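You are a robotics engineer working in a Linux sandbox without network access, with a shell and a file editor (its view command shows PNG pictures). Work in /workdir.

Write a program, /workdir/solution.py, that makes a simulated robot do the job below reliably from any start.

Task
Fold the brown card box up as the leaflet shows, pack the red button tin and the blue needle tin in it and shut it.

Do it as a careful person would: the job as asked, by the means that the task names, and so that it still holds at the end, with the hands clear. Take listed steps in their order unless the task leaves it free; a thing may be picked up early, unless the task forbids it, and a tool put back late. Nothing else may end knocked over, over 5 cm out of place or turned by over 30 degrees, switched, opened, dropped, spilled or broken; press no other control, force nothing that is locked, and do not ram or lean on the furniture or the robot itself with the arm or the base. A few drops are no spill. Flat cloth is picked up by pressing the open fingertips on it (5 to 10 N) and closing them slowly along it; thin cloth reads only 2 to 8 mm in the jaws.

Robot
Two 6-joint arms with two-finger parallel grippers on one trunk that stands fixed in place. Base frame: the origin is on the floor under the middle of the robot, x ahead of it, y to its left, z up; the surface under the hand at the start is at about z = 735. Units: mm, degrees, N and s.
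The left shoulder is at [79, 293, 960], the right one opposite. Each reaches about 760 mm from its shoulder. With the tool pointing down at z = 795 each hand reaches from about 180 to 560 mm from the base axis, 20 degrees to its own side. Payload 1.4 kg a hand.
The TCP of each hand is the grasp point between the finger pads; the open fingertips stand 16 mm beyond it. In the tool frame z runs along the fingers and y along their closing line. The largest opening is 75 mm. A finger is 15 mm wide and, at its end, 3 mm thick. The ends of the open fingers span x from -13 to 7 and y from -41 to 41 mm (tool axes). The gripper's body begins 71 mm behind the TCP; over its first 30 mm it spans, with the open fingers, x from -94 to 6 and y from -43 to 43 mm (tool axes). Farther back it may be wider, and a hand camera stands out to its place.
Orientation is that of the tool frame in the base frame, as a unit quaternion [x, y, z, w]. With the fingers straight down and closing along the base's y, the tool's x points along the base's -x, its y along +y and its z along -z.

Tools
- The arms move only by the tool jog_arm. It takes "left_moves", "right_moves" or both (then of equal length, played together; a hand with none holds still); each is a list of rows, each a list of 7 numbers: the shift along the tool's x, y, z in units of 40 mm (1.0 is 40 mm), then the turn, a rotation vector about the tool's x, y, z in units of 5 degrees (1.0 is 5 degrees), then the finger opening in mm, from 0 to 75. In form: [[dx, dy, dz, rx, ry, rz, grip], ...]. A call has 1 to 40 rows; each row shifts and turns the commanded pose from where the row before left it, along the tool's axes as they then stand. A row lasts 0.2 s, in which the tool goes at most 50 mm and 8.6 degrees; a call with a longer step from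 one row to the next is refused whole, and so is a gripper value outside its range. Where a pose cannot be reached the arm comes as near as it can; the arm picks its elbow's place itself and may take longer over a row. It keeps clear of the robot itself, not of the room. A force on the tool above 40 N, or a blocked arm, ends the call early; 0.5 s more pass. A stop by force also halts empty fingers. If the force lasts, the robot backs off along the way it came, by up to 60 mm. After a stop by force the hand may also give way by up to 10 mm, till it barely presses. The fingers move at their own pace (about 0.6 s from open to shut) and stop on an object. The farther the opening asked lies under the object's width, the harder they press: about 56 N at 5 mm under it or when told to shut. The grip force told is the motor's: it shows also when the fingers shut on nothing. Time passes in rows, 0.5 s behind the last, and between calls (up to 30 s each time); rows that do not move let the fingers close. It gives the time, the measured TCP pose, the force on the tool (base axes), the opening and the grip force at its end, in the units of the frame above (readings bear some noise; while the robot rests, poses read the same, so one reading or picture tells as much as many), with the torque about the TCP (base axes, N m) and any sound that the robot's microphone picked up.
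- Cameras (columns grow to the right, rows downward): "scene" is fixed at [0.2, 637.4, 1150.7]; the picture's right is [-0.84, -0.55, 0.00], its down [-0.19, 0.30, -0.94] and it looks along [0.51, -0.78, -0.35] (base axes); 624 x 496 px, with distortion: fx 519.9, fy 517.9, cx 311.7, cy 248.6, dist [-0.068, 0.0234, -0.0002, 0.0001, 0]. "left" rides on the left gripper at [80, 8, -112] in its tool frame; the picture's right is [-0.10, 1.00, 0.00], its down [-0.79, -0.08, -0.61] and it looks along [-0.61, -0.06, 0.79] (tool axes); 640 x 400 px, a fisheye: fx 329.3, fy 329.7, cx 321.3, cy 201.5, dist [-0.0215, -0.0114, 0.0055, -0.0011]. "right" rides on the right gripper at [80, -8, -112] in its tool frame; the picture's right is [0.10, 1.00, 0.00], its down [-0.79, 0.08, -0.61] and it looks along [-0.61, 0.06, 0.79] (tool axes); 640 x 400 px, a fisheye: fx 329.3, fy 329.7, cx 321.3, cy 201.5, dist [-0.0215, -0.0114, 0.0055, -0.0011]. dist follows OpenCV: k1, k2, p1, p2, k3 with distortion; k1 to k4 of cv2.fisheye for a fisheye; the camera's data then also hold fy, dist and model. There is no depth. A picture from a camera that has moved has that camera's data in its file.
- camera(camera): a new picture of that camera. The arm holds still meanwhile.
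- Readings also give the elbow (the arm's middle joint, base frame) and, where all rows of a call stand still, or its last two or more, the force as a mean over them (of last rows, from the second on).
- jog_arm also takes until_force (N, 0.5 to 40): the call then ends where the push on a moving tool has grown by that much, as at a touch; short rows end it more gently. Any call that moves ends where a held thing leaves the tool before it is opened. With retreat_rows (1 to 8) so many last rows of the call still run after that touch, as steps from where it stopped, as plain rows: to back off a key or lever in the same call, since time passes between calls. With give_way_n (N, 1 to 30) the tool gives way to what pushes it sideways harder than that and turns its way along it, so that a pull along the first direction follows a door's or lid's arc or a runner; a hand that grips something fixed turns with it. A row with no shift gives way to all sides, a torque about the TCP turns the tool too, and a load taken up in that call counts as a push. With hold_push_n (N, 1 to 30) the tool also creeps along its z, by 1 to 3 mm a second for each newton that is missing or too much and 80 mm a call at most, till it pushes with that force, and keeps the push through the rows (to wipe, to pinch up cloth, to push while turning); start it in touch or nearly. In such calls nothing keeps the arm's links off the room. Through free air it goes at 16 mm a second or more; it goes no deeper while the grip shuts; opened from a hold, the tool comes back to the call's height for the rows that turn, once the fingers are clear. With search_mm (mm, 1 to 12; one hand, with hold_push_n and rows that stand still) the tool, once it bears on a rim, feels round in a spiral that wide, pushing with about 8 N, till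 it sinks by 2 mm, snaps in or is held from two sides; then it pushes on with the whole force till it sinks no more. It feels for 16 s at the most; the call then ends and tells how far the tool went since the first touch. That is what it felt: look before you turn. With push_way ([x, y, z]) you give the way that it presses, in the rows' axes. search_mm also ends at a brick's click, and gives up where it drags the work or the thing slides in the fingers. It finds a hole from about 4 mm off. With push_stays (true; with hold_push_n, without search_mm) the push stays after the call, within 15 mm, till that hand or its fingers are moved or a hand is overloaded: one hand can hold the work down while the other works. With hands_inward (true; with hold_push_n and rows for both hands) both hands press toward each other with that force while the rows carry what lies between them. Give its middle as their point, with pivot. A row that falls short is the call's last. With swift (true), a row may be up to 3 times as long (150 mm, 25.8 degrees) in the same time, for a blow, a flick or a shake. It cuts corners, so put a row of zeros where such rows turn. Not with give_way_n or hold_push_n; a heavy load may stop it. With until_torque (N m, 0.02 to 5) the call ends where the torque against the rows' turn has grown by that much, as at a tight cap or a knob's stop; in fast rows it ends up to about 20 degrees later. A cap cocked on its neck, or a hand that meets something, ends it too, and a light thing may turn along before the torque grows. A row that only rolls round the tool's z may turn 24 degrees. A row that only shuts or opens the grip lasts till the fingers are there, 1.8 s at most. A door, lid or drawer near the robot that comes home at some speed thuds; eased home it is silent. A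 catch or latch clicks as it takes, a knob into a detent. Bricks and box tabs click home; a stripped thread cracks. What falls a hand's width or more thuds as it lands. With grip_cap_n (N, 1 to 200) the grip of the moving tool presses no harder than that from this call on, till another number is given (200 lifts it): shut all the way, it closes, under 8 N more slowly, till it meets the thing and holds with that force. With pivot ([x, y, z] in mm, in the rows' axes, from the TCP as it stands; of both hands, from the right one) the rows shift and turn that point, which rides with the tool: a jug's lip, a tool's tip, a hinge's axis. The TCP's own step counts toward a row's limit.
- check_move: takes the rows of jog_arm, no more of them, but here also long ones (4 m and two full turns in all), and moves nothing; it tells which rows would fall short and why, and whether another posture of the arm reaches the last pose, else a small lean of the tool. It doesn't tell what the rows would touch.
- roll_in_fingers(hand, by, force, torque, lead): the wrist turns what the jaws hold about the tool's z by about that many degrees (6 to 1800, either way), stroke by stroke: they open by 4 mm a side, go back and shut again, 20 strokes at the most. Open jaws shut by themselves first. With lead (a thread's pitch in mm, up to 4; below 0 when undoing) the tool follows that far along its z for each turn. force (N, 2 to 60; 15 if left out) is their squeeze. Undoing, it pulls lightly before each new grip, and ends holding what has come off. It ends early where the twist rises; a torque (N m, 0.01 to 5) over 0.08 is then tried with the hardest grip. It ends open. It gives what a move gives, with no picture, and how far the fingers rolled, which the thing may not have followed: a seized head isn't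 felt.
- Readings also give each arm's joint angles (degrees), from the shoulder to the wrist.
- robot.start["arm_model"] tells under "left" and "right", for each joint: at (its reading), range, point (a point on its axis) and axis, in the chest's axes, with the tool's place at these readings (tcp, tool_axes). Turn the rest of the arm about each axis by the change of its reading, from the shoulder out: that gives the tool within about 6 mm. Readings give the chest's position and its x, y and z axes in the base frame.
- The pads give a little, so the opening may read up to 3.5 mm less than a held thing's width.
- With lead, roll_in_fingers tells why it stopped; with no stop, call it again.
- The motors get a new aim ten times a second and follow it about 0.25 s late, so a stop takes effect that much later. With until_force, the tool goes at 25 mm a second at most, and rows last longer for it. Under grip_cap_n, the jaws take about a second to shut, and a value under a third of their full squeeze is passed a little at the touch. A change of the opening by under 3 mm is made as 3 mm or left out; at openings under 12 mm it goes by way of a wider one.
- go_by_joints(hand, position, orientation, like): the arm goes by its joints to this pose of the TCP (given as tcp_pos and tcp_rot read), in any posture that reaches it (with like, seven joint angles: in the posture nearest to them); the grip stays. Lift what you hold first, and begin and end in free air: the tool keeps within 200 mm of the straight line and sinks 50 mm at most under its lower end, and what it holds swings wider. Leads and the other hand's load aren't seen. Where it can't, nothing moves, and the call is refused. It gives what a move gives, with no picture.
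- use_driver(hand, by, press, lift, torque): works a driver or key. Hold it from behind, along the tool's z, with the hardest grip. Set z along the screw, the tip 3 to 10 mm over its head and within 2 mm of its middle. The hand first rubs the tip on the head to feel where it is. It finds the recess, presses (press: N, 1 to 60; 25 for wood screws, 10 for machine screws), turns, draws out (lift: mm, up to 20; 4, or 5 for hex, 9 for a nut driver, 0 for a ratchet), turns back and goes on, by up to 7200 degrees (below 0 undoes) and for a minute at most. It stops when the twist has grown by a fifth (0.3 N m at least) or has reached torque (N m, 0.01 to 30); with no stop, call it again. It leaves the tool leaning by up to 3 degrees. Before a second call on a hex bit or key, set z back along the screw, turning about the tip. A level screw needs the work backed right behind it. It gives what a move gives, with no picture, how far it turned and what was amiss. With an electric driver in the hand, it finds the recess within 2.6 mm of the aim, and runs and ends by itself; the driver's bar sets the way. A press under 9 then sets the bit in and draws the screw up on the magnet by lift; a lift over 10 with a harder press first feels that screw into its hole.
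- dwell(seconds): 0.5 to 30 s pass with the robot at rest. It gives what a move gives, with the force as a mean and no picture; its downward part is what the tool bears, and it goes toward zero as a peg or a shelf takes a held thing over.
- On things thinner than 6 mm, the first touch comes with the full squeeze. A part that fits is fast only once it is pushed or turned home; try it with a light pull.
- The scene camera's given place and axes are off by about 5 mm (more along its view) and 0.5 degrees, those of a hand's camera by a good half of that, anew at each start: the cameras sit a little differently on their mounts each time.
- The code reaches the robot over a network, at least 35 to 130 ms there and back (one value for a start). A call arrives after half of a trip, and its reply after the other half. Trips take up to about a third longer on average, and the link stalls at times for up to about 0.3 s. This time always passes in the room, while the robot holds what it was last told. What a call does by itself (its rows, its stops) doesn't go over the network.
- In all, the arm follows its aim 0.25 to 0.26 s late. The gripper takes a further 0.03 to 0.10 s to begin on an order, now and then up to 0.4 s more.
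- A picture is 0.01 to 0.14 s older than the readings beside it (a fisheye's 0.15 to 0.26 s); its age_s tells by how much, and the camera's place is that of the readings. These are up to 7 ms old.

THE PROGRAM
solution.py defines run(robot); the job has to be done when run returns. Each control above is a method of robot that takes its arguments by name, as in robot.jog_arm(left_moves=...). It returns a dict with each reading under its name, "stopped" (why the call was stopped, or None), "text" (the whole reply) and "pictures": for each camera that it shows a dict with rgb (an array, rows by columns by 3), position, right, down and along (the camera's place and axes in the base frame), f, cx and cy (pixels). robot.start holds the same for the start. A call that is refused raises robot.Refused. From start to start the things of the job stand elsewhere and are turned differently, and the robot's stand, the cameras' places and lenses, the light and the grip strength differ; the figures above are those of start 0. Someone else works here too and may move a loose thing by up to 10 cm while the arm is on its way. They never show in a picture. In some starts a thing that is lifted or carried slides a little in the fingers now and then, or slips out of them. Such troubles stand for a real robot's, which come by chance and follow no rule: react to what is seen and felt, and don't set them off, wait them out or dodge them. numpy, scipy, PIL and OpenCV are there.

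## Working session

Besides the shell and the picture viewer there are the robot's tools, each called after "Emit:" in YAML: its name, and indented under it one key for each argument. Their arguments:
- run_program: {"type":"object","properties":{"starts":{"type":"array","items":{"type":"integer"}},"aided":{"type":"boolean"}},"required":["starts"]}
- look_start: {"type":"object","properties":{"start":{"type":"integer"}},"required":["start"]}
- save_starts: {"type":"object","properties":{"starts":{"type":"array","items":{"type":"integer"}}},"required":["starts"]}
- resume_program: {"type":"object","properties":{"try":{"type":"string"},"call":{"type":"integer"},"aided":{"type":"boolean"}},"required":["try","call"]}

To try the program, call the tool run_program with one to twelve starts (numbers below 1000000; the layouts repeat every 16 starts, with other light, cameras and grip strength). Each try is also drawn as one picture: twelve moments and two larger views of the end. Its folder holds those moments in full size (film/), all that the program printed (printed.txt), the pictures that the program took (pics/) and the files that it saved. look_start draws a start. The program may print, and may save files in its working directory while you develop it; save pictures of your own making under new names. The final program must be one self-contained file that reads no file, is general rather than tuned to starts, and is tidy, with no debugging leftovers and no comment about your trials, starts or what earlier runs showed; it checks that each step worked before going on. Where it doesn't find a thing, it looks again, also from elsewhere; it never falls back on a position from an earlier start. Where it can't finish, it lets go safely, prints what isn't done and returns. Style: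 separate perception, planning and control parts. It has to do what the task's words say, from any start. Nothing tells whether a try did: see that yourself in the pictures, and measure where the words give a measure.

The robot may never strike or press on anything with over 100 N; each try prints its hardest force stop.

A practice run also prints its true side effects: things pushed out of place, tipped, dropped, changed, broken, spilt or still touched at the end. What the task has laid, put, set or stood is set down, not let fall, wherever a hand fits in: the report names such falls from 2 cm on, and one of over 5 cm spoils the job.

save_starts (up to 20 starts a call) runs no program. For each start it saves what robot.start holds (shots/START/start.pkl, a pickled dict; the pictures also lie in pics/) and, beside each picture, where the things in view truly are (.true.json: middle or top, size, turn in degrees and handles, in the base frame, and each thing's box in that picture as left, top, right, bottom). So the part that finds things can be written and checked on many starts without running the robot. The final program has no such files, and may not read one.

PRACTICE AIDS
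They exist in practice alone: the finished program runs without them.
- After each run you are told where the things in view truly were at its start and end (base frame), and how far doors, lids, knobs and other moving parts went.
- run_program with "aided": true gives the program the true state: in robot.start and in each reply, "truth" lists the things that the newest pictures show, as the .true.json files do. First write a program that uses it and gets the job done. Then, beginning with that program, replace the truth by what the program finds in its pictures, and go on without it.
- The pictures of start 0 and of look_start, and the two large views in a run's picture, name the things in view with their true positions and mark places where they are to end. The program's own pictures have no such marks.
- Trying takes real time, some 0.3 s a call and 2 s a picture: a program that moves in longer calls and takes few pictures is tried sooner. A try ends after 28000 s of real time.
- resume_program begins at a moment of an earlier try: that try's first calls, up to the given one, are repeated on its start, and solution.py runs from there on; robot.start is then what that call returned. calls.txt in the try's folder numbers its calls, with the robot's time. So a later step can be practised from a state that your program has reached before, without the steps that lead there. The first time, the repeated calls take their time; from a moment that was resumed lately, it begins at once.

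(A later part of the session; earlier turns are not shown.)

```bash
cd /workdir && cat dev/e_plan.py
```

```text
# ---------------------------------------------------------------------------
# Planning: paths of the fingertips, in the box's frame unless said otherwise
# ---------------------------------------------------------------------------

CREASE_MOMENT = 1.25  # N mm for each mm of a crease
HOLD_FORCE = 20.0
TIP_Z = 16.0
FINGER_BALLS = 6
STAND_FRONT, STAND_TOP = 150.0, 890.0  # the plate that carries the arms


class Step:
    """A true tool pose with the jaws' opening and the force to exert at a point of the tool."""

    def __init__(self, tool, grip, force=(0, 0, 0), point=(0, 0, TIP_Z)):
        self.tool, self.grip, self.force, self.point = tool, grip, vec(*force), vec(*point)

    @property
    def tip(self):
        return apply(self.tool, self.point)

    def within(self, frame):
        return Step(frame @ self.tool, self.grip, frame[:3, :3] @ self.force, self.point)

    def but(self, shift=(0, 0, 0), grip=None, force=(0, 0, 0)):
        return Step(pose(shift) @ self.tool, self.grip if grip is None else grip, force, self.point)

    def braced(self, against):
        return self.but(force=self.force - (0.8, 0.8, 0) * against.force)

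    def above(self, height):
        return self.but(max(0, height - self.tip[2]) * EZ)


def aim(heading, tilt, roll=0.0):
    """Tool axes for fingers that lean from straight down toward a heading."""
    return turn(heading * EZ) @ turn(-tilt * EY) @ np.diag([-1.0, 1, -1]) @ turn(roll * EZ)


def bearing(direction):
    return atan2(direction[1], direction[0])


def between(table, key):
    """Interpolates the rows of a table by their first column."""
    keys, *columns = np.transpose(table)
    return [np.interp(key, keys, column) for column in columns]


def choose(options, score, enough):
    """The first option that scores enough, else the best one."""
    tried = []
    for option in options:
        tried.append((score(option), option))
        if tried[-1][0] >= enough:
            break
    return max(tried, key=lambda entry: entry[0])[1]


def arm_balls(hand, step):
    """Rows of centre and radius of balls that cover fingers, gripper, camera and forearm (base frame)."""
    balls = vec(*[(x, s * (step.grip / 2 + y), z, r) for x, y, z, r in ((0, 1, 8, 8), (-8, 4, -15, 16), (-18, 8, -45, 26))
                  for s in (1, -1)],
                *[(x, y, -84, 25) for x in (-77, -44, -11) for y in (-26, 26)],
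                (-44, 0, -125, 36), (-44, 0, -166, 38), (20, 0, -122, 10), (50, 0, -120, 12),
                (87, 9 * SIGN[hand], -119, 20))
    balls[:, :3] = apply(step.tool, balls[:, :3])
    _, points, directions = arm_chain(hand, joints_for(hand, step.tool))
    links = np.vstack([np.linspace(points[2], points[3], 6), points[4] + 55 * SIGN[hand] * directions[4]])
    return np.vstack([balls, np.column_stack([links, np.full(len(links), 44)])])


def room_between(a, b):
    return (np.linalg.norm(a[:, None, :3] - b[:, :3], axis=2) - a[:, None, 3] - b[:, 3]).min()


def room_to_furniture(balls, table):
    """Distance of the balls from the robot's stand, the table top and whatever stands far out on it."""
    x, _, z, radius = balls.T
    stand = np.hypot(np.maximum(x - STAND_FRONT, 0), np.maximum(z - STAND_TOP, 0))
    things = np.where(x > 450, np.maximum(table.room(balls), z - table.height - 200), np.inf)
    return min((np.minimum(stand, things) - radius).min(), (z - radius)[FINGER_BALLS:].min() - table.height)


def room_to_card(balls, box, folds):
    """Distance of the balls from the panels that stand off the table."""
    room = np.inf
    for name, frame in panel_frames(folds).items():
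        if frame[2, 2] < 0.95:
            outline = PANELS[name].outline
            local = apply(inverse(box @ frame), balls[:, :3])
            nearest = np.clip(local, (*outline.min(0), 0), (*outline.max(0), 0))
            room = min(room, (np.linalg.norm(local - nearest, axis=1) - balls[:, 3]).min())
    return room


def finger_points(opening, finger):
    """Points on the four long edges of a finger (of both if finger is 0), in tool axes."""
    back = np.arange(0, 70, 1.5)
    thick, wide = np.interp(back, (0, 14, 78), (2.2, 5.3, 32)), np.interp(back, (0, 16, 78), (-5, -13, -62))
    return np.concatenate([np.column_stack([x + 0 * back, s * (opening / 2 + y + 0 * back), TIP_Z - back])
                           for s in ((finger,) if finger else (1, -1)) for x in (7, wide) for y in (0, thick)])


def tip_at(place, axes, opening=0.0, finger=0, force=(0, 0, 0)):
    """The step that has the lower corner of a fingertip at a place."""
    point = vec(7 if axes[2, 0] <= 0.05 else -5, finger * opening / 2, TIP_Z)
    return Step(pose(place - axes @ point, axes), opening, force, point)


class Hinge:
    """Where a panel's crease lies and how the panel stands, for given folds."""

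    def __init__(self, name, folds, angle=None):
        panel = self.panel = PANELS[name]
        self.frame = panel_frames(folds if angle is None else {**folds, name: angle})[name]
        self.pivot = apply(self.frame, panel.pivot)
        self.axis, self.outward, self.inward = (self.frame[:3, :3] @ v for v in (panel.axis, panel.outward, EZ))
        self.width = np.linalg.norm(panel.outline[0] - panel.outline[1])
        self.moment = CREASE_MOMENT * self.width
        self.length = ((PANELS["inner" if name in ("front", "top") else name].outline - panel.pivot[:2]) @ panel.outward[:2]).max()

    def spot(self, along, radius):
        return self.pivot + along * self.axis + radius * self.outward


def edge_axes(name, way, tilt, lean):
    """Jaws across a flat panel's crease; the fingers tilt one way along it and lean in over the rim."""
    axis = PANELS[name].axis
    return turn(-lean * axis) @ aim(bearing(way * axis), tilt)


def hook_step(hinge, along, radius, axes, bite, lift, opening=75):
    """One open finger's tip digs into the panel's cut edge and carries it by friction."""
    finger = np.sign(axes[:, 1] @ hinge.panel.outward)
    force = lift * hinge.inward - bite * hinge.outward
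    return tip_at(hinge.spot(along, radius - 0.45 * bite) - hinge.inward, axes, opening, finger, force)


def hook_legs(name, along, radius, axes, bite, top):
    """Legs (speed, steps) that land beside a flat panel, bite its edge and bend it off the table."""
    def at(angle, bite, lift, out=0):
        return hook_step(Hinge(name, {}, angle), along, radius + out, axes, bite, lift)

    lift = Hinge(name, {}).moment / radius
    sink = pose(-EZ)
    arc = [0, 3, 6, 9, 12, 16, *range(20, top + 1, 5)]
    return [(120, [at(0, 0, 0, 3).but(13 * EZ)]),
            (30, [at(0, 0, 0, 3).within(sink), at(0, 0, -5, 3).within(sink)]),
            (60, [at(0, bite, -5).within(sink)]),
            (100, [at(angle, np.interp(angle, (30, 60), (bite, 5)), lift * min(1, angle / 8)) for angle in arc]),
            (60, [at(top, 0, 0), at(top, 0, 0, 15)])]


def push_step(hinge, along, radius, depth, axes, load=1.0, bite=0.0, opening=0.0, finger=0):
    """A finger bears on a panel's rim or outer face, with its tip so deep beyond the rim."""
    points = apply(tip_at(np.zeros(3), axes, opening, finger).tool, finger_points(opening, finger))
    swing = np.arange(0, 140, 2.0)[:, None]
    tips = -depth * (cos(swing) * hinge.outward + sin(swing) * hinge.inward)
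    placed = points + tips[:, None]
    free = np.argmin(((placed @ hinge.outward < 0) & (placed @ hinge.inward > 0)).any(1))
    place = hinge.spot(along, radius) - CARD / 2 * hinge.inward + tips[free]
    lever = radius if swing[free] > 25 else radius - depth
    return tip_at(place, axes, opening, finger, load * hinge.moment / lever * hinge.inward - bite * hinge.outward)


def crease_legs(name, along, way, tilt, start, top):
    """Legs that get one finger under a panel that stands off the table, bend it over and let it come back."""
    radius, outward = Hinge(name, {}).length, PANELS[name].outward
    gap_below = radius * sin(start)

    def at(angle, load, bite=0.0):
        axes = edge_axes(name, way, tilt, np.interp(angle, (20, 100), (18, 32)))
        depth = np.interp(angle, (45, 70), (min(10, gap_below), 9))
        return push_step(Hinge(name, {}, angle), along, radius, depth, axes, load, bite, 30, np.sign(axes[:, 1] @ outward))

    first = at(start, 0)
    down = -EZ * (gap_below < 10)
    arc = np.interp(np.arange(16), (0, 4, 15), (start, start + 24, top))
    return [(120, [first.but(5 * outward + 13 * EZ)]),
            (30, [first.but(5 * outward + down), first.but(5 * outward + down, force=4 * down)]),
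            (60, [first.but(-3 * outward + down, force=3 * down - 9 * outward * (start < 40))]),
            (70, [at(angle, 1.3 * min(1, k / 2), np.interp(angle, (25, 80), (10, 0))) for k, angle in enumerate(arc)]),
            SET_PAUSE,
            (70, [at(*pair) for pair in zip(np.linspace(top - 10, top / 2 - 8, 5), (0.7, 0.4, 0.2, 0, 0))])]


def touch_step(hinge, along, radius, axes, load, opening=0.0, finger=0):
    """A finger bears on a panel's outer face, with its tip over the given spot."""
    points = apply(tip_at(np.zeros(3), axes, opening, finger).tool, finger_points(opening, finger))
    over = (np.abs(points @ hinge.axis + along) < hinge.width / 2) & (points @ hinge.outward + radius < hinge.length)
    place = hinge.spot(along, radius) - (CARD / 2 + (points[over] @ hinge.inward).max()) * hinge.inward
    return tip_at(place, axes, opening, finger, load * hinge.moment / radius * hinge.inward)


SET_PAUSE = (0, 5.0)  # a leg of so many seconds in which a crease takes its set

# The ear's angle, the fingers' lean forward and inward, and the heading of their broad back. The
# tip has to bear low and far from the crease, or the side wall gives way instead of the ear.
EAR_POSTURES = {"front": [(0, 5, 38, 90), (45, 22, 28, 90), (90, 28, 12, 90), (140, 30, 2, 90)],
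                "back": [(0, 20, 30, 0), (55, 8, 32, 0), (90, 10, 12, 10), (140, 10, 6, 40)]}


def ear_legs(hand, end, start, top):
    name, s = f"{hand} {end} ear", SIGN[hand]

    def at(angle, load):
        hinge = Hinge(name, {hand + " side": 90}, angle)
        forward, inward, heading = between(EAR_POSTURES[end], angle)
        height = np.interp(angle * (load == 1), (70, 140), (15, 7))
        axes = turn((-s * inward, -forward, 0)) @ aim(-s * heading, 0)
        return touch_step(hinge, (height - 25) * hinge.axis[2], hinge.length - 13, axes, load)

    return [(120, [at(start - 22, 0)]),
            (70, [at(start, 0)] + [at(angle, 1) for angle in np.linspace(start, top, 14)]),
            SET_PAUSE,
            (70, [at(*pair) for pair in zip(np.linspace(top - 10, top / 2 - 12, 5), (0.5, 0.2, 0, 0, 0))])]


def roll_over_legs(along, folds, way, tilt):
    """Legs that raise the front wall and roll its inner half over, with one finger left behind the wall."""
    rim = Hinge("front", {}).length
    curl = folds["top"] + folds["inner"]

    def raising(angle, load):
        depth = np.interp(angle, (30, 85), (min(10, rim * sin(front_slope(folds)) - 1), 20))
        return push_step(Hinge("front", {}, angle), along, rim, depth, edge_axes("front", way, tilt, 30), load)

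    def righting(angle):
        axes = edge_axes("front", way, tilt, 35)
        return tip_at(Hinge("front", {}, angle).spot(along, 40) - 3 * EX, axes, 75, -np.sign(axes[0, 1]))

    def rolling(angle, level):
        top = min(0.85 * angle, 92)
        hinge = Hinge("inner", {"front": 92, "top": top}, angle - top)
        axes = edge_axes("front", way, tilt, np.interp(angle, (level - 70, level), (30, 0)))
        radius = np.interp(angle, (70, 120), (30, 36))
        opening = touch_step(hinge, along, radius, axes, 1).tip[0] + HALF + np.interp(angle, (0, 60, 140), (0, 14, 6))
        return touch_step(hinge, along, radius, axes, 0.9, max(0, opening), np.sign(axes[0, 1]))

    if curl > 55 and folds["front"] > 30:
        return [(120, [righting(folds["front"] - 15)]),
                (60, [righting(angle) for angle in np.linspace(folds["front"], 92, 4)]),
                (40, [rolling(angle, 130) for angle in range(80, 141, 10)])]
    start = front_slope(folds)
    return [(120, [raising(start, 0).but(-8 * EX)]),
            (80, [raising(start, 0)] + [raising(angle, 1) for angle in np.linspace(start, 92, 9)]),
            (50, [rolling(angle, 70) for angle in range(20, 141, 10)])]


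def front_slope(folds):
    """The angle at which the rim of the front wall's strip stands off the table."""
    return folds["front"] + 0.53 * folds["top"] + 0.46 * folds["inner"]


def lock_step(along, way, tilt, x, lean=0.0, opening=0.0, height=10.0):
    """The jaws stand across both halves of the front wall."""
    return tip_at(vec(x, along, height), edge_axes("front", way, tilt, lean), opening)


def steps_of(legs):
    return [step for speed, steps in legs if speed for step in steps]


def holding_steps(hand, box, spots):
    """Ways to hold the card down with the shut fingers."""
    root = apply(inverse(box), ARM_ROOT[hand])
    for tilt, swing, roll in product((25, 35), (10, 45, -25, 75, -55), (0, 40, -40, 80, -80)):
        for spot in spots:
            place = vec(*spot, 0)
            axes = aim(bearing(place - root) - SIGN[hand] * swing, tilt, SIGN[hand] * roll)
            yield tip_at(place, axes, force=-HOLD_FORCE * EZ)


def pinch_step(hinge, along, radius, way, tilt, opening):
    """The jaws stand across an upright wall."""
    axes = aim(bearing(way * hinge.axis), tilt)
    return tip_at(hinge.spot(along, radius), axes, opening)


def lift_legs(wing, folds, way, tilt):
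    """Legs that take the lid by a wing and bend it off the table."""
    pinch = pinch_step(Hinge(wing, {wing: 90}), 0, 16, way, tilt, 36)
    lifted = [pinch.but(grip=0).within(panel_frames({"back": back, "lid": lid})["lid"])
              for back, lid in np.linspace((folds["back"], folds["lid"]), (34, 14), 6)]
    return [(120, [lifted[0].but(45 * EZ, grip=36)]), (80, [lifted[0].but(grip=36)] + lifted[:1] * 6), (70, lifted),
            (0, 2.0), (80, [lifted[-1].but(grip=36)] * 4 + [lifted[-1].but(-30 * lifted[-1].tool[:3, 2], grip=36)])]


def lid_step(back, lid, depth, way, tilt, load=1.0, lean=38.0, opening=0.0):
    hinge = Hinge("lid", {"back": back}, lid)
    axes = edge_axes("lid", way, tilt, lean)
    return push_step(hinge, 0, hinge.length, depth, axes, load, 0, opening, -np.sign(axes[0, 1]))


def flap_step(lid, flap, way, tilt, load=1.0):
    return touch_step(Hinge("flap", {"back": 90, "lid": lid}, flap), 0, 24, edge_axes("front", way, tilt, 42), 0.6 * load)


def raise_legs(folds, way, tilt):
    """Legs that get under the lid's rim, push the back wall upright and let it come back."""
    depth = min(22, Hinge("flap", folds).pivot[2] - 3)
    stages = np.linspace((folds["back"], folds["lid"], depth), (90, 14, 28), 9)
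    first = lid_step(*stages[0], way, tilt, 0)
    easing = [lid_step(back, 3, 25, way, tilt, 0) for back in (80, 65, 50, 35)]
    return [(120, [first.but(32 * EX)]), (90, [first] + [lid_step(*stage, way, tilt) for stage in stages]),
            SET_PAUSE, (90, easing + [easing[-1].but(35 * EX)])]


def lower_legs(folds, way, tilt):
    """Legs that swing the lid over till its flap hangs just above the front wall.

    On the way one finger slides down the lid while the jaws open, so that the other backs the back wall.
    """
    def at(back, lid, depth, opening=0.0, load=1.0):
        return lid_step(back, max(lid, min(folds["lid"], 54)), depth, way, tilt, load, 35, opening)

    start = (folds["back"], folds["lid"], 25)
    first = at(*start, load=0)
    return [(120, [first.but(-25 * Hinge("lid", folds).inward + 10 * EX)]),
            (90, [first] + [at(*stage) for stage in np.linspace(start, (91, 18, 35), 5)]),
            (70, [at(91, 24, 58, 30), at(91, 30, 80, 60), at(91, 38, 80, 75), at(91, 46, 80, 75), at(90, 54, 80, 75)]),
            (40, [at(90, 62, 80, 75), at(90, 70, 80, 75)])]


def closing_step(lid, way, tilt, push=0.0):
    """The lid's hand goes on from the end of the lowering; it also pushes toward the front."""
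    step = lid_step(90, lid, 80, way, tilt, lean=np.interp(lid, (70, 90), (35, 28)), opening=75)
    return step.but(force=step.force - push * EX)


def tuck_legs(way, tilt):
    """Legs that hold the front wall down, leave it, bend the lid's flap in, follow it down and leave it."""
    axes = edge_axes("front", way, tilt, 40)
    press = tip_at(vec(-75, 0, WALL + CARD / 2), axes, 8, -np.sign(axes[0, 1]), (4, 0, -14))
    bending = [flap_step(70, flap, way, tilt, np.interp(flap, (60, 100), (0, 1))) for flap in np.linspace(40, 112, 8)]
    sinking = [flap_step(lid, flap, way, tilt) for lid, flap in ((73, 109), (77, 107), (80, 104))]
    return [(40, [press.but(), press]),
            (80, [press.but(), press.but(5 * EZ - 5 * EX), press.but(10 * EZ - 40 * EX)]),
            (80, [press.but(40 * EZ - 40 * EX), flap_step(70, 25, way, tilt, 0).but(-10 * EX)]),
            (50, bending), (40, sinking),
            (60, [sinking[-1].but(6 * EZ - 10 * EX), sinking[-1].but(25 * EZ - 40 * EX)])]


def grasp_step(place, heading, tilt, opening):
    """The jaws stand across a tin that lies at a pose."""
    axes, pad = aim(heading, tilt), vec(0, 0, 10)
    return Step(place @ pose(12 * EZ - axes @ pad, axes), opening)


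def room_to_tin(points, name, place):
    """How far the nearest of some points is from a tin, seen from above."""
    hull = cv2.convexHull(apply(place, TINS[name].solid)[:, :2].astype(np.float32))
    return min(-cv2.pointPolygonTest(hull, (float(x), float(y)), True) for x, y, _ in points)


# Where the arms can best work on each part of the box: x, y and the turn toward the hand that takes the lid.
STATIONS = {"ears": (390, 0, 0), "front": (430, 0, 55), "wings": (350, 0, 0), "lid": (400, -60, 68)}


def settle(table, wanted, folds, turns=(0,)):
    """The pose next to a wanted one at which the box lies on the bare table, and its drawback in mm."""
    rim = np.vstack([apply(frame, PANELS[name].rim) for name, frame in panel_frames(folds).items()])
    shifts = np.mgrid[-80:81:10, -100:101:10, :1].reshape(3, -1).T
    options = []
    for angle in turns:
        frame = wanted @ table_pose(0, 0, 0, angle)
        crowding = np.maximum(25 - table.room(apply(frame, rim) + shifts[:, None]), 0).max(1)
        drawback = 8 * crowding + np.linalg.norm(shifts, axis=1) + 4 * abs(angle)
        options.append((pose(shifts[drawback.argmin()]) @ frame, drawback.min()))
    return min(options, key=lambda option: option[1])


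def plan_stations(table):
    """The hand that takes the lid, and the box's pose at each station."""
    plans = []
    walls = {name: 90 for name in PANELS if name.endswith(("side", "ear"))}
    for hand, reluctance in (("right", 0), ("left", 200)):
        found = {name: settle(table, table_pose(x, SIGN[hand] * y, table.height + CARD / 2, SIGN[hand] * yaw),
                              {**walls, "front": 90 * (name != "front")}, range(-20, 21, 5))
                 for name, (x, y, yaw) in STATIONS.items()}
        plans.append((reluctance + sum(drawback for _, drawback in found.values()), hand,
                      {name: frame for name, (frame, _) in found.items()}))
    return min(plans, key=lambda plan: plan[0])[1:]


def way_between(table, start, goal, folds):
    """Poses through which the box can be drawn without meeting anything."""
    return [start, *(settle(table, blend(start, goal, k / 6), {**folds, "front": 90})[0] for k in range(1, 6)), goal]


def plan_depot(table, swept, name, place):
    """The nearest place for a tin that is within easy reach and out of the box's way."""
    places, radius = TableMap.PLACES, TINS[name].radius
    reach = np.linalg.norm(places - ARM_ROOT["left" if place[1, 3] > 0 else "right"][:2], axis=2)
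    lack = np.max([radius + 55 - swept, radius + 35 - table.depth, reach - 590, 260 - places[..., 0]], 0)
    cost = 20 * lack.clip(0) + (reach - 450).clip(0) + np.linalg.norm(places - place[:2, 3], axis=2)
    return pose((*places.reshape(-1, 2)[cost.argmin()], table.height), place[:3, :3])
```

```bash
cd /workdir && cat dev/f_ctl.py dev/h_dev.py
```

```text
# ---------------------------------------------------------------------------
# Control
# ---------------------------------------------------------------------------

ROW_TIME = 0.2


class Trouble(Exception):
    """A step of the job did not go as planned."""


class Unfinished(Exception):
    """A step of the job cannot be done."""


class Arms:
    """Moves both hands along paths of steps in the base frame."""

    def __init__(self, robot):
        self.robot = robot
        self.reading = robot.start
        self.models = {hand: ArmModel(hand) for hand in HANDS}
        self.ordered = {hand: self.read(hand) for hand in HANDS}
        self.table_tints = {}
        self.sag = {hand: np.zeros(3) for hand in HANDS}
        self.step = {hand: Step(self.read(hand), 75) for hand in HANDS}

    def read(self, hand):
        axes = Rotation.from_quat(self.reading[hand + "_tcp_rot"]).as_matrix()
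        return pose(self.reading[hand + "_tcp_pos"], axes)

    def tool(self, hand):
        return self.models[hand].true_pose(self.read(hand))

    def opening(self, hand):
        return self.reading[hand + "_gripper_width"]

    def force(self, hand):
        return vec(*self.reading[hand + "_force"])

    def order_for(self, hand, step):
        strain = joint_strain(hand, step.tool, apply(step.tool, step.point), step.force)
        return pose(self.sag[hand]) @ self.models[hand].read_pose(step.tool, strain)

    def learn_sag(self, hand):
        """Notes how far a hand in free air has come to rest from where it was ordered."""
        self.sag[hand] += 0.4 * (np.clip(gap(self.read(hand), self.ordered[hand])[0], -12, 12) - self.sag[hand])

    def leeway(self, hand, step):
        """Degrees that a step leaves to the joints' limits."""
        return min(joint_margin(hand, self.order_for(hand, step)), joint_margin(hand, step.tool) + 2)

    def follow(self, paths, speed=150.0, **options):
        """Plays a list of steps for each hand, side by side."""
        orders = {hand: [(self.ordered[hand], self.step[hand].grip)] for hand in paths}
        for k in range(max(len(path) for path in paths.values())):
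            legs = {}
            for hand, path in paths.items():
                step = self.step[hand] = path[min(k, len(path) - 1)]
                legs[hand] = (*orders[hand][-1], self.order_for(hand, step), step.grip)
            sizes = [np.linalg.norm(gap(a, b), axis=1) / (speed * ROW_TIME, 8) for a, _, b, _ in legs.values()]
            count = max(1, int(np.ceil(np.max(sizes))))
            for hand, (a, grip, b, new_grip) in legs.items():
                orders[hand] += [(blend(a, b, t), grip + t * (new_grip - grip)) for t in np.arange(1, count + 1) / count]
        for first in range(1, len(orders[hand]), 40):
            self.send({hand: orders[hand][first:first + 40] for hand in paths}, options)

    def send(self, orders, options):
        moves = {}
        for hand, path in orders.items():
            rows = moves[hand + "_moves"] = []
            for target, grip in path:
                step = inverse(self.ordered[hand]) @ target
                rows.append([float(v) for v in (*step[:3, 3] / 40, *turn_of(step) / 5, np.clip(grip, 0, 75))])
                self.ordered[hand] = target
        self.reading = self.robot.jog_arm(**moves, **options)
        if self.reading["stopped"] or "out of reach" in self.reading["text"]:
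            for hand in orders:
                self.ordered[hand], self.step[hand] = self.read(hand), Step(self.tool(hand), self.step[hand].grip)
            raise Trouble(f"a move fell short ({self.reading['stopped'] or 'out of reach'})")

    def back_off(self, height):
        """Opens both hands a little, draws them back and up to a height, and makes sure of their orders."""
        for hand in HANDS:
            step = self.step[hand].but(grip=min(75, self.opening(hand) + 14))
            back = step.but(-40 * step.tool[:3, 2] * (step.tip[2] < height))
            for path in ([step] * 3 + [back], [back.above(height)]):
                with suppress(Trouble):
                    self.follow({hand: path}, 70)
        for hand in HANDS:
            tool = self.read(hand)
            with suppress(self.robot.Refused):
                self.reading = self.robot.go_by_joints(hand=hand, position=tool[:3, 3].tolist(),
                                                       orientation=Rotation.from_matrix(tool[:3, :3]).as_quat().tolist())
                self.ordered[hand] = tool

    def heard(self, sound):
        return any(line.startswith("heard") and sound in line for line in self.reading["text"].splitlines())

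    def wait(self, seconds):
        self.reading = self.robot.dwell(seconds=seconds)

    def view(self, camera):
        """A new picture, with the parts that the grippers hide marked."""
        view = View(self.robot.camera(camera=camera)["pictures"][camera])
        view.name = camera
        view.pose = view.read_pose
        if camera in HANDS:
            view.read_tool = self.read(camera)
            view.pose = self.tool(camera) @ self.models[camera].mount
        solids = [apply(inverse(view.pose) @ self.tool(hand), solid)
                  for hand in HANDS for solid in hand_solids(self.opening(hand))]
        view.clear = clear_mask(view, solids)
        if camera not in self.table_tints:
            self.table_tints[camera] = table_tint(view)
        view.table_tint = self.table_tints[camera]
        return view


PARKED = {hand: Step(pose((290, 300 * SIGN[hand], 930), aim(0, 3)), 75) for hand in HANDS}


def by_joints(hand, first, last, aside=0.0):
    """Steps from one step to another along the arm's joints, swinging so many degrees to its own side meanwhile."""
    a, b = joints_for(hand, first.tool), joints_for(hand, last.tool)
    shares = np.linspace(0, 1, 9)[1:]
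    swings = aside * np.minimum(1, 4 * np.minimum(shares, 1 - shares))
    if aside:
        shares = np.clip(1.34 * shares - 0.17, 0, 1)
    return [Step(tool_pose(hand, a + share * (b - a) - swing * np.eye(6)[0]), last.grip)
            for share, swing in zip(shares, swings)]


def survey_steps(hand, box):
    """Postures of many kinds from which a hand's camera sees the blank."""
    steps = []
    for swing, tilt, roll, distance, x in ((0, 25, 0, 330, 30), (50, 35, 0, 270, 30), (0, 40, -70, 250, 0),
                                           (-45, 40, -30, 250, -30), (0, 25, 60, 260, 0)):
        axes = aim(bearing(box[:3, 3] - ARM_ROOT[hand]) + SIGN[hand] * swing, tilt, SIGN[hand] * roll)
        eye = apply(box, (x, 0, 0)) - distance * axes @ unit((-0.4, 0, 0.9))
        eye[0] += max(0, 400 - box[0, 3])
        steps.append(Step(pose(eye - axes @ CAMERA_MOUNT[hand][:3, 3], axes), 75))
    return [step for step in steps if joint_margin(hand, step.tool) > 4 and step.tip[2] > box[2, 3] + 45]


def survey(arms):
    """Finds the flat blank and calibrates both arms on it. Returns its pose, those of the tins and a map of the table."""
    def go(targets):
        arms.follow({hand: by_joints(hand, arms.step[hand], step) + [step] * 2 for hand, step in targets.items()}, 220)

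    go(PARKED)
    views = [arms.view(camera) for camera in ("scene", *HANDS)]
    middle = table_pose(420, 0, TABLE_Z + CARD / 2, 0)
    box, _ = search_outline(views, "card", panel_solids({}), middle, 300, range(0, 360, 5), 6)
    sightings, tips = [], {}
    for hand in HANDS:
        for step in survey_steps(hand, box):
            go({**PARKED, hand: step})
            views.append(arms.view(hand))
            sightings += sight_blank(views[-1], box)
        own = [view for view in views if view.name == hand]
        tips[hand] = own[0], find_fingertips(hand, own)
        if sum(sighting[0] == hand for sighting in sightings) < max(2, len(own) - 2):
            raise Trouble("the blank is not where it seemed to be")
    models, box, misfit = calibrate(sightings, tips, box)
    if misfit > 1.8:
        raise Trouble("the views of the blank disagree")
    arms.models = models
    for view in views[1:]:
        view.pose = models[view.name].true_pose(view.read_tool) @ models[view.name].mount
    height = box[2, 3] - CARD / 2
    tins = find_tins(views, height)
    loose = [apply(box, solid) for solid in panel_solids({})] + [apply(tins[n], 1.3 * TINS[n].solid) for n in TINS]
    return box, tins, TableMap(views, height, loose)


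import pickle, time, os, sys, contextlib, traceback, copy
def ab(k): return ''.join(w[0] for w in k.split()) if ' ' in k else k
class Tap:
    """dev wrapper: counts calls, keeps truth"""
    def __init__(s,r): s.r=r; s.start=r.start; s.Refused=r.Refused; s.n=0; s.last=r.start; s.truth=r.start.get('truth'); s.folds={}; s.things={}; s.note()
    def note(s):
        if s.truth: s.folds.update(truth_state(s.truth)[1]); s.things.update({t['name']:t for t in s.truth})
    def __getattr__(s,name):
        def f(**kw):
            s.n+=1
            o=getattr(s.r,name)(**kw); s.truth=o.get('truth',s.truth); s.note()
            if name!='camera':
                s.last=o
                extra=[l[:150] for l in o['text'].split('\n') if l and not l.startswith(('clock','left_','right_','chest','left joints allow','right joints allow')) and 'stops so far' not in l]
                if extra: print('!!',s.n,extra)
            return o
        return f
J=None;STATES={};LOG=[];STAGE=0
def save():
    STATES[robot.n]=copy.deepcopy(dict(stage=STAGE,job={k:v for k,v in vars(J).items() if k not in('arms','table','hold')},hold={h:vars(s) for h,s in J.hold.items()},
        arms={k:getattr(J.arms,k) for k in('ordered','sag','table_tints')},err={h:J.arms.models[h].errors for h in HANDS},step={h:vars(J.arms.step[h]) for h in HANDS}));STATES['table']=vars(J.table)
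def restore(A,name):
    global STAGE
    d,n=name.split('/');S=pickle.load(open('/workdir/runs/'+d+'/states.pkl','rb'));st=S[int(n)];robot.n=int(n);STAGE=st['stage']
    vars(A).update(st['arms']);A.models={h:ArmModel(h,st['err'][h]) for h in HANDS};A.step={h:Step(**st['step'][h]) for h in HANDS}
    T=TableMap.__new__(TableMap);vars(T).update(S['table']);J=DevJob(A,st['job']['box'],st['job']['tins'],T);vars(J).update(st['job']);J.hold={h:Step(**s) for h,s in st['hold'].items()}
    return J
def say(*hands):
    A=J.arms;out=''
    for h in hands:
        s=A.step[h];I=inverse(J.frames[h]);p=apply(I@A.tool(h),s.point)
        out+=f"{h[0]} {p} e{p-apply(I,s.tip)} F{np.round(A.force(h)@J.box[:3,:3]).astype(int)} "+(f'w{A.opening(h)}/{A.reading[h+"_finger_force"]}N ' if abs(A.opening(h)-s.grip)>1 else '')
    print('    ',robot.n,' '.join(out.split()),brief(robot.truth or []))
def log(kind,views,**k):
    LOG.append(dict(kind=kind,n=robot.n,stage=STAGE,views=[{a:(np.uint8(x) if a=='clear' else x) for a,x in vars(v).items() if a!='smooth'} for v in views],true=dict(robot.folds),things=dict(robot.things),**k))
def truly(): t=robot.things.get('brown card box');return '<%d %d y%d>'%(*t['centre'][:2],t['yaw']+90) if t else ''
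_read_box=read_box
def read_box(views,box,folds,guesses):
    log('look',views,box=box,folds=dict(folds),guesses=[dict(g) for g in guesses]);t=time.process_time()
    B,F,q=_read_box(views,box,folds,guesses);T=robot.folds
    show=[k for k in F if k in guesses[0] or abs(F[k]-T.get(k,F[k]))>5 or abs(F[k]-folds[k])>5]
    print(f'LOOK {robot.n} t{robot.last["clock"]:.0f} [{B[0,3]:.0f} {B[1,3]:.0f} y{yaw_of(B):.0f}]{truly()} q{q:.2f}',*[f'{ab(k)}={F[k]:.0f}'+(f'/{T[k]:.0f}' if k in T else '') for k in show])
    if TRUTH: F.update({k:v*(abs(v)>1) for k,v in T.items()})
    return B,F,q
_find_tin=find_tin
def find_tin(views,name,near,reach):
    if len(views)<8: log('tin',views,name=name,near=near,reach=reach)
    P,f=_find_tin(views,name,near,reach);t=robot.things.get({'red':'red button tin','blue':'blue needle tin'}[name])
    print(f'  tin {robot.n} {name} {P[:2,3]} y{yaw_of(P):.0f} fit {f:.2f}',t and (t['centre'],t['yaw'],t['tilt']) or '');return P,f
class DevJob(Job):
    split=99
    def move(s,paths,speed,**o):
        for k in range(0,max(map(len,paths.values())),s.split):
            Job.move(s,{h:p[k:k+s.split] for h,p in paths.items()},speed,**o);say(*[h for h in paths if h not in s.hold]);save()
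    def plan_hold(s,hand,spots,busy,bends):
        h=Job.plan_hold(s,hand,spots,busy,bends)
        print(f'  plan {OTHER[hand][0]} ease {s.ease(OTHER[hand],busy):.0f} z{busy[0].tool[:3,2]}; hold {h.tip[:2]} ease {s.ease(hand,[h]):.0f} apart {room_between(s.balls(hand,[h]),s.balls(OTHER[hand],busy)):.0f} card {room_to_card(s.balls(hand,[h]),s.box,{**s.folds,**bends}):.0f}');return h
    def locate(s,view):
        if DRY: s.frames[view]=s.box;return
        log('locate',[view],box=s.box,folds=dict(s.folds),tool=s.arms.tool(view.name))
        p,S=Job.locate(s,view);print('  locate',robot.n,view.name[0],p[:4],f'{(S.sure>.4).sum()}/{len(S.sure)}')
    def look(s,*a):
        if DRY:
            s.overview(np.zeros(3));print('LOOK',robot.n,round(robot.last['clock']),s.box[:2,3],round(yaw_of(s.box)));return []
        v=Job.look(s,*a);save();return v
    def look_for_tins(s):
        if DRY: return
        Job.look_for_tins(s);save();print('TINS',robot.n)
    def carry_tin(s,name,goal,*a):
        print('  carry',name,apply(s.box,goal[:3,3]));Job.carry_tin(s,name,goal,*a)
        if DRY: s.tins[name]=s.box@goal
def stages(last=99):
    global STAGE
    print('stations',J.lid_hand,[(k,v[:2,3],round(yaw_of(v))) for k,v in J.stations.items()])
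    for STAGE,f in list(enumerate(J.stages()))[STAGE:last+1]: f()
    print('DONE')
def main(): stages()
def run(r):
    global J,robot
    t=time.time()
    with open('out.txt','w') as fh, contextlib.redirect_stdout(fh):
        try:
            robot=Tap(r); A=Arms(robot)
            J=restore(A,RESUME) if RESUME else DevJob(A,*survey(A));save()
            main()
        except Exception: print(traceback.format_exc(-3))
        print('real %.0f cpu %.0f'%(time.time()-t,time.process_time()))
    pickle.dump(LOG,open('log.pkl','wb'));pickle.dump(STATES,open('states.pkl','wb'))
RESUME=None;DRY=False;TRUTH=True
```

```bash
cd /workdir && cat dev/g_job.py
```

```text
ROOM = 22.0  # mm that a plan should leave round the arms
EDGE_POSTURES = [(way, tilt) for tilt in (15, 25, 35, 45) for way in (1, -1)]


class Bench:
    """Both hands at work on the box. Each hand has its own idea of the box's pose, from its own camera."""

    def __init__(self, arms, box, tins, table):
        self.arms, self.box, self.tins, self.table = arms, box, tins, table
        self.frames = dict.fromkeys(HANDS, box)
        self.folds = dict.fromkeys(PANELS, 0.0)
        self.hold = {}

    def balls(self, hand, steps):
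        return np.vstack([arm_balls(hand, step.within(self.box)) for step in steps])

    def ease(self, hand, steps):
        """The least room (mm) that steps leave to the furniture, the box's walls and the joints (3 for a degree)."""
        placed = [step.within(self.box) for step in steps]
        balls = [arm_balls(hand, step) for step in placed]
        return min(*(3 * self.arms.leeway(hand, step) for step in placed),
                   *(room_to_furniture(some, self.table) for some in balls),
                   room_to_card(np.vstack([some[FINGER_BALLS:] for some in balls]), self.box, self.folds) + 12)

    def posture(self, hand, legs_for, options=EDGE_POSTURES):
        """Arguments for legs_for that give legs which the arm can take."""
        def room(option):
            return self.ease(hand, steps_of(legs_for(*option)))

        best = choose(options, room, ROOM)
        if room(best) < -5:
            raise Trouble(f"the {hand} arm has no room")
        return best

    def plan_hold(self, hand, spots, busy, bends):
        """Where a hand can hold the card down, clear of the other hand's steps and of the panels they bend."""
        def as_ordered(name, step):
            return arm_balls(name, Step(self.arms.order_for(name, step.within(self.box)), step.grip))

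        others = self.balls(OTHER[hand], busy[::2])
        orders = [(step, as_ordered(OTHER[hand], step)) for step in busy[::2]]

        def room(step):
            balls = self.balls(hand, [step, step.but(15 * EZ)])
            return min(self.ease(hand, [step, step.above(85)]),
                       room_between(balls, others) - 12,
                       *(room_between(as_ordered(hand, step.braced(other)), order) + 12 for other, order in orders),
                       *(room_to_card(balls, self.box, {**self.folds, **change}) + 18 for change in ({}, bends)))

        return choose(holding_steps(hand, self.box, spots), room, ROOM)

    def travel(self, targets, lowest=85.0, margin=0.0):
        """Takes hands up, across with room round them, and down to their targets in the base frame."""
        starts = {hand: self.arms.step[hand].but() for hand in HANDS}

        def crossing(height, aside):
            paths = {hand: [starts[hand]] * 9 for hand in HANDS}
            for hand, target in targets.items():
                first = starts[hand].above(height)
                paths[hand] = [first] + [step.above(height - 5) for step in by_joints(hand, first, target.above(height), aside)]
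            return paths

        def room(paths):
            balls = {hand: [arm_balls(hand, step) for step in paths[hand][1:-1]] for hand in HANDS}
            return min(*map(room_between, balls["left"], balls["right"]),
                       *(room_to_card(np.vstack(balls[hand]), self.box, self.folds) - margin for hand in targets),
                       *(room_to_furniture(some, self.table) + 10 for hand in targets for some in balls[hand]),
                       *(12 * self.arms.leeway(hand, step) for hand in targets for step in paths[hand]))

        options = product(self.box[2, 3] + lowest + vec(0, 45, 95, 145), (0, 10, 20, 30))
        paths = choose((crossing(*option) for option in options), room, ROOM)
        for hand in targets:
            self.hold.pop(hand, None)
        self.arms.follow({hand: [starts[hand], paths[hand][0]] for hand in targets}, 130)
        self.arms.follow({hand: paths[hand][1:] for hand in targets}, 220)
        self.arms.follow({hand: [target] * 3 for hand, target in targets.items()}, 130)
        for hand in targets:
            self.arms.learn_sag(hand)

    def move(self, paths, speed, **options):
        self.arms.follow({hand: [step.within(self.frames[hand]) for step in path] for hand, path in paths.items()},
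                         speed, **options)

    def play(self, hand, legs, **options):
        """Runs through some legs; a hand that holds the card braces it against them."""
        for speed, steps in legs:
            if speed:
                holds = {other: [hold.braced(step) for step in steps] for other, hold in self.hold.items()}
                self.move({hand: steps, **holds}, speed, **options)
            else:
                self.arms.wait(steps)

    def approach(self, steps):
        """Brings hands to steps at the box, where they take their bearings; a hand without one is parked."""
        self.travel({**PARKED, **{hand: step.within(self.box) for hand, step in steps.items()}})
        for hand in steps:
            self.locate(self.arms.view(hand))

    def work(self, hand, legs, spots, bends):
        """One hand runs through some legs while the other holds the card down on one of the spots."""
        other = OTHER[hand]
        hold = self.plan_hold(other, spots, steps_of(legs), bends)
        self.approach({hand: legs[0][1][0], other: hold.but(15 * EZ)})
        self.move({other: [hold.but(), hold]}, 40)
        self.hold[other] = hold
        self.play(hand, legs[1:])

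    def locate(self, view):
        """Corrects a hand's idea of the box's pose by a close view from its camera."""
        tool = self.arms.tool(view.name)

        def scene_for(p):
            frame = self.box @ table_pose(*p[:4])
            return [inverse(frame) @ tool @ pose(axes=turn(p[4:])) @ inverse(tool) @ view.pose], self.folds

        p, _, (search,) = fit_edges([view], scene_for, [5, 5, 3, 2, 0.4, 0.4, 0.4], [12, 8, 4, 2, 1])
        self.frames[view.name] = self.box @ table_pose(*p[:4])
        return p, search

    def overview(self, focus):
        """Views from both hands of a place in the box's frame."""
        def lookout(hand):
            options = (Step(pose(apply(self.box, focus * (1, 1, 0)) + (x, SIGN[hand] * y, z), aim(0, tilt)), 0)
                       for z, y, (x, tilt) in product((180, 240), (140, 200), ((-70, 0), (-90, 15), (-30, 0))))
            return choose(options, lambda step: min(self.ease(hand, [step.within(inverse(self.box))]),
                                                    room_to_card(arm_balls(hand, step), self.box, self.folds)), ROOM)

        self.travel({hand: lookout(hand) for hand in HANDS})
        return [self.arms.view(hand) for hand in HANDS]

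    def look(self, guesses=({},)):
        """Reads the box's pose and folds anew. The guesses tell how panels may have come to stand."""
        focus = np.mean([np.zeros(3)] + [Hinge(name, self.folds).pivot for name in list(guesses[0])[-1:]], 0)
        views = self.overview(focus)
        self.box, self.folds, share = read_box(views, self.box, self.folds, guesses)
        self.share = share
        return views

    def look_for_tins(self):
        views = self.look()
        self.travel(PARKED)
        self.tins = find_tins(views + [self.arms.view(camera) for camera in ("scene", *HANDS)], self.table.height)

    def slide(self, goal):
        """Draws the box over the table to a new pose, by one of its side walls."""
        motions = [inverse(self.box) @ frame for frame in way_between(self.table, self.box, goal, self.folds)]

        def legs_for(hand, way, tilt):
            pinch = pinch_step(Hinge(hand + " side", self.folds), 0, 26, way, tilt, 36)
            drawn = [pinch.but(2 * EZ, grip=0).within(motion) for motion in motions]
            return [(120, [pinch.above(70)]), (80, [pinch] + [pinch.but(grip=0)] * 6), (70, drawn),
                    (60, [pinch.but(grip=0).within(motions[-1])] + [pinch.within(motions[-1])] * 3)]

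        options = [(hand, *posture) for posture in EDGE_POSTURES for hand in HANDS]
        hand, *posture = choose(options, lambda option: self.ease(option[0], steps_of(legs_for(*option))), ROOM)
        legs = legs_for(hand, *posture)
        self.approach({hand: legs[0][1][0]})
        self.play(hand, legs[1:], grip_cap_n=15)
        self.box = goal

    def plan_grasp(self, name, hand, tilt, place, play):
        """The room for the best grasp on a tin at a pose in the box's frame, and that grasp."""
        def room(step):
            fingers = apply(self.box @ step.tool, finger_points(step.grip, 0)[::4])
            low = fingers[fingers[:, 2] < self.table.height + 30]
            gaps = [room_to_tin(low, other, self.tins[other]) for other in self.tins if other != name]
            gaps.append(room_to_card(np.pad(fingers, ((0, 0), (0, 1))), self.box, self.folds))
            return min(self.ease(hand, [step, step.above(70)]), ROOM - 2 + 2 * min(gaps))

        steps = [grasp_step(place, heading, tilt, TINS[name].width + play) for heading in TINS[name].turns]
        return max(((room(step), step) for step in steps), key=lambda option: option[0])

    def carry_tin(self, name, goal, gate=None):
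        """Takes a tin and sets it down at a pose in the box's frame; into the box it goes by way of a gate."""
        tin, to_box = TINS[name], inverse(self.box)

        def grasps(hand, tilt):
            return self.plan_grasp(name, hand, tilt, to_box @ self.tins[name], 21), self.plan_grasp(name, hand, tilt, goal, 6)

        hands = HANDS if self.tins[name][1, 3] > 0 else HANDS[::-1]
        hand, tilt = choose(product(hands, (5, 15, 25, 35, 45)), lambda o: min(room for room, _ in grasps(*o)), ROOM)
        (room, take), (_, put) = grasps(hand, tilt)
        if room < 0:
            raise Trouble(f"the {name} tin is out of reach")
        self.travel({**PARKED, hand: take.within(self.box).above(self.table.height + 65)})
        seen, fit = find_tin([self.arms.view(hand)], name, self.tins[name][:3, 3], 45)
        if fit < 0.5:
            raise Trouble(f"the {name} tin is not where it was")
        take = self.plan_grasp(name, hand, tilt, to_box @ seen, 21)[1].within(self.box)
        self.travel({hand: take}, 60)
        self.arms.follow({hand: [take.but(grip=0)] * 6}, grip_cap_n=25)
        if abs(self.arms.opening(hand) - tin.width + 2) > 5:
            raise Trouble(f"the {name} tin is not in the jaws")
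        held = put.but(grip=0)
        self.frames[hand] = self.box
        if gate is None:
            self.travel({hand: held.above(35).within(self.box)}, 35, tin.radius - 20)
        else:
            self.travel({hand: held.but(gate - goal[:3, 3]).above(35).within(self.box)}, 35, tin.radius - 20)
            self.move({hand: [held.but(gate - goal[:3, 3]).above(72)] + [held.above(72)] * 3}, 130)
            self.locate(self.arms.view(hand))
        if self.arms.opening(hand) < tin.width - 10:
            raise Trouble(f"the {name} tin has slipped out")
        self.play(hand, [(60, [held.above(35 if gate is None else 70), held.but(8 * EZ)]),
                         (25, [held.but(force=-5 * EZ)] * 2 + [put] * 4)])


TRIES = 5


def insist(what, done, act, recover, look):
    """Acts and looks till a step is done; done is told the number of the tries so far."""
    for tries in range(TRIES + 1):
        if done(tries):
            return
        if tries < TRIES:
            try:
                act()
            except Trouble as trouble:
                print(f"{what}: {trouble}")
                recover()
            look()
    raise Unfinished(what)


class Job(Bench):
    """The steps of the leaflet."""

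    def __init__(self, *state):
        super().__init__(*state)
        self.lid_hand, self.stations = plan_stations(self.table)
        self.front_hand = OTHER[self.lid_hand]
        self.route = list(self.stations)
        self.bent = {}

    def stages(self):
        stages = [partial(self.side, hand) for hand in HANDS]
        stages += [partial(self.ear, hand, end, "ears", 68) for hand in HANDS for end in ("front", "back")]
        stages += [self.front]
        stages += [partial(self.ear, hand, "back", "wings", 87) for hand in HANDS]
        stages += [partial(self.wing, hand) for hand in HANDS]
        return stages + [self.flap, self.back, partial(self.pack, "blue"), partial(self.pack, "red"), self.shut]

    def recover(self):
        self.hold.clear()
        self.arms.back_off(self.table.height + 90)

    def fold(self, what, station, done, act, expected, *others):
        """Folds at a station till it is done; the expected folds and other likely ones guide the look after it."""
        before = {}

        def attempt():
            before.update({name: self.folds[name] for name in expected})
            self.go_to(station)
            act()
            self.folds.update(expected)

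        insist(what, done, attempt, self.recover, lambda: self.look([expected, before, *others]))

    def go_to(self, station):
        """Brings the box to a station, after putting aside the tins that are in its way."""
        if station:
            self.route = self.route[self.route.index(station):]
        stops = [self.box] + [self.stations[name] for name in self.route]
        frames = [frame for start, goal in zip(stops, stops[1:]) for frame in way_between(self.table, start, goal, self.folds)]
        swept = self.table.distance_to([apply(frame, solid) for frame in frames for solid in panel_solids(self.folds)])
        for name, tin in TINS.items():
            insist(f"putting the {name} tin aside",
                   lambda tries: self.packed(name) or self.table.at(swept, apply(self.tins[name], tin.solid)).min() > 32 - 6 * tries,
                   lambda: self.carry_tin(name, inverse(self.box) @ plan_depot(self.table, swept, name, self.tins[name])),
                   self.recover, self.look_for_tins)
        if station:
            goal = self.stations[station]
            insist("moving the box", lambda tries: not far_apart(self.box, goal, 30 + 10 * tries, 10 + 2 * tries),
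                   lambda: self.slide(goal), self.recover, self.look)

    def overbend(self, name, rest, usual):
        """How far to bend a panel for it to stay at rest: farther if it has sprung back from the usual angle."""
        last = self.bent.get(name, 0)
        further = (rest - self.folds[name]) / 0.6 if last >= usual and self.folds[name] > rest / 2 else 0
        self.bent[name] = min(max(last, usual) + min(further, 20), 176)
        return self.bent[name]

    def crease(self, hand, name, along, rest, usual, spots):
        start, top = self.folds[name], self.overbend(name, rest, usual)

        def legs_for(way, tilt):
            bite = hook_legs(name, along, Hinge(name, {}).length, edge_axes(name, way, tilt, 10), 12, 45)
            return (bite if start < 12 else []) + crease_legs(name, along, way, tilt, max(start - 4, 8), top)

        self.work(hand, legs_for(*self.posture(hand, legs_for)), spots, {name: top})

    def side(self, hand):
        name = hand + " side"
        self.fold(f"folding up the {name}", None, lambda tries: self.folds[name] > 88 - 2 * tries,
                  lambda: self.crease(hand, name, 0, 90, 166, [(0, -25 * SIGN[hand])]),
                  {name: 90, hand + " front ear": -35, hand + " back ear": -35})

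    def ear(self, hand, end, station, least):
        name, s = f"{hand} {end} ear", SIGN[hand]
        rest = least + 8

        def act():
            top = self.overbend(name, rest, 10 + 1.58 * rest)
            spots = [(45, -30 * s), (100, -30 * s)] if end == "front" else [(-35, -30 * s)]
            self.work(hand, ear_legs(hand, end, self.folds[name] - 8, top), spots, {})

        self.fold(f"folding in the {name}", station, lambda tries: self.folds[name] > least + 2 - 2 * tries, act, {name: rest})

    def front(self):
        hand = self.front_hand
        along = 40 * SIGN[hand]
        spots = [(40, 0.6 * along), (50, 0)]

        def hook_for(way, tilt):
            return hook_legs("front", along, Hinge("front", {}).length, edge_axes("front", way, tilt, 10), 6, 50)

        def roll_and_lock():
            self.fold("lifting the front wall", "front", lambda tries: front_slope(self.folds) > 8 - 0.7 * tries,
                      lambda: self.work(hand, hook_for(*self.posture(hand, hook_for)), spots, {"front": 50}),
                      {"front": 15, "top": 6})
            roll_for = partial(roll_over_legs, along, self.folds)
            posture = self.posture(hand, roll_for)
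            self.work(hand, roll_for(*posture), spots, {"front": 90})
            self.lock(hand, along, posture)

        self.fold("locking the front wall", "front",
                  lambda tries: self.folds["front"] > 80 and self.folds["top"] + self.folds["inner"] > 160, roll_and_lock,
                  {"front": 90, "top": 85, "inner": 95}, {"front": 50, "top": 53, "inner": 32})

    def lock(self, hand, along, posture):
        """Squeezes the front wall's halves together, rocks them till the tabs click and presses the wall home."""
        at = partial(lock_step, along, *posture)
        with suppress(Trouble):  # jaws that close on yielding card may report a loss of their hold
            self.play(hand, [(30, [at(-68, opening=26)] + [at(-70)] * 8)], grip_cap_n=25)
        clicked = False
        for lean in (0, 8, -6, 12, -10, 16, -14):
            self.play(hand, [(30, [at(-72, lean / 2)] + [at(-72, lean)] * 6)], grip_cap_n=200)
            clicked = self.arms.heard("click")
            if clicked:
                break
        self.play(hand, [(30, [at(-72)] * 3 + [at(-73, opening=30)] * 4), (80, [at(-73, opening=30, height=70)])])
        if clicked:
            top = lock_step(0, *posture, -72, height=WALL + 1)
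            self.play(hand, [(60, [top.but(15 * EZ)] * 3), (30, [top, top.but(force=-22 * EZ)]), SET_PAUSE])

    def wing(self, hand):
        name = hand + " wing"
        along = (190 - PANELS[name].pivot[0]) * PANELS[name].axis[0]
        self.fold(f"folding up the lid's {name}", "wings", lambda tries: self.folds[name] > 90 - 2 * tries,
                  lambda: self.crease(hand, name, along, 94, 165, [(190, -y * SIGN[hand]) for y in (25, 40)]), {name: 94})

    def flap(self):
        """The flap is left springy: its friction on the front wall is what keeps the box shut."""
        self.fold("folding up the lid's flap", "lid", lambda tries: self.folds["flap"] > 54 - 3 * tries,
                  lambda: self.crease(self.lid_hand, "flap", 0, 62, 108, [(160, 0), (140, 0), (185, 0)]), {"flap": 65})

    def back(self):
        hand = self.lid_hand

        def lift():
            options = [(side + " wing", self.folds, way, -tilt * way * SIGN[side])
                       for tilt in (25, 15, 35, 5) for side in (hand, OTHER[hand]) for way in (1, -1)]
            self.work(hand, lift_legs(*self.posture(hand, lift_legs, options)), [(0, 0), (-20, 0), (20, 0)], {"back": 40})

        def push_up():
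            self.fold("lifting the lid", "lid", lambda tries: Hinge("flap", self.folds).pivot[2] > 15 - tries, lift,
                      {"back": 6, "lid": 4})
            raise_for = partial(raise_legs, self.folds)
            spots = [(-20, 0), (-35, 0), (-35, 40 * SIGN[hand]), (-35, -40 * SIGN[hand])]
            self.work(hand, raise_for(*self.posture(hand, raise_for)), spots, {"back": 90, "lid": 14})

        self.fold("folding up the back wall", "lid", lambda tries: self.folds["back"] > 25, push_up, {"back": 41, "lid": 8})

    def packed(self, name):
        corners = apply(inverse(self.box) @ self.tins[name], TINS[name].solid)
        return np.abs(corners[:, :2]).max() < HALF + 5

    def pack(self, name):
        s = SIGN[self.lid_hand]
        spots = {"blue": [(0, 29 * s, 0), (0, -29 * s, 0), (22, 0, 90), (-20, 0, 90)],
                 "red": [(x, -s * y, 0) for y in (34, -34, 0) for x in (0, 34, -30)]}[name]

        def room(place):
            rim = apply(self.box @ place, np.linspace(TINS[name].solid, np.roll(TINS[name].solid, 1, 0), 5).reshape(-1, 3))
            return min(room_to_tin(rim, other, self.tins[other]) for other in TINS if other != name)

        def act():
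            source = apply(inverse(self.box), self.tins[name][:3, 3])
            gate = min((vec(-15, 160 * s, 0), vec(-160, 0, 0)), key=lambda place: np.linalg.norm(place - source))
            self.carry_tin(name, choose((table_pose(x, y, CARD / 2, yaw) for x, y, yaw in spots), room, 8), gate)

        insist(f"packing the {name} tin", lambda tries: self.packed(name), act, self.recover, self.look_for_tins)

    def shut(self):
        self.fold("shutting the box", "lid", lambda tries: self.folds["back"] > 80 and self.folds["back"] + self.folds["lid"] > 175,
                  self.close_lid, {"back": 89, "lid": 92, "flap": 87}, {"back": 54, "lid": 50, "flap": 65})

    def close_lid(self):
        rear, fore = self.lid_hand, self.front_hand
        lower_for = partial(lower_legs, self.folds)
        posture = self.posture(rear, lower_for)
        lowering = lower_for(*posture)
        press, leave, ready, (_, bending), (_, sinking), (_, parting) = tuck_legs(*self.posture(fore, tuck_legs))
        self.approach({rear: lowering[0][1][0], fore: press[1][0].but(15 * EZ)})
        self.play(fore, [press])
        self.play(rear, lowering[1:3])
        self.play(fore, [leave])
        self.play(rear, lowering[3:])
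        self.play(fore, [ready])
        self.move({fore: bending, rear: [closing_step(70, *posture, 0.8 * step.force[0]) for step in bending]}, 50)
        self.move({fore: sinking, rear: [closing_step(lid, *posture, 3) for lid in (72, 75, 78)]}, 20)
        self.move({fore: parting, rear: [closing_step(81, *posture)]}, 60)
        home = closing_step(91, *posture)
        self.play(rear, [(30, [closing_step(86, *posture), home]), SET_PAUSE,
                         (30, [home.but(10 * EZ + 5 * EX)]), (80, [home.but(70 * EZ + 25 * EX)])])
```

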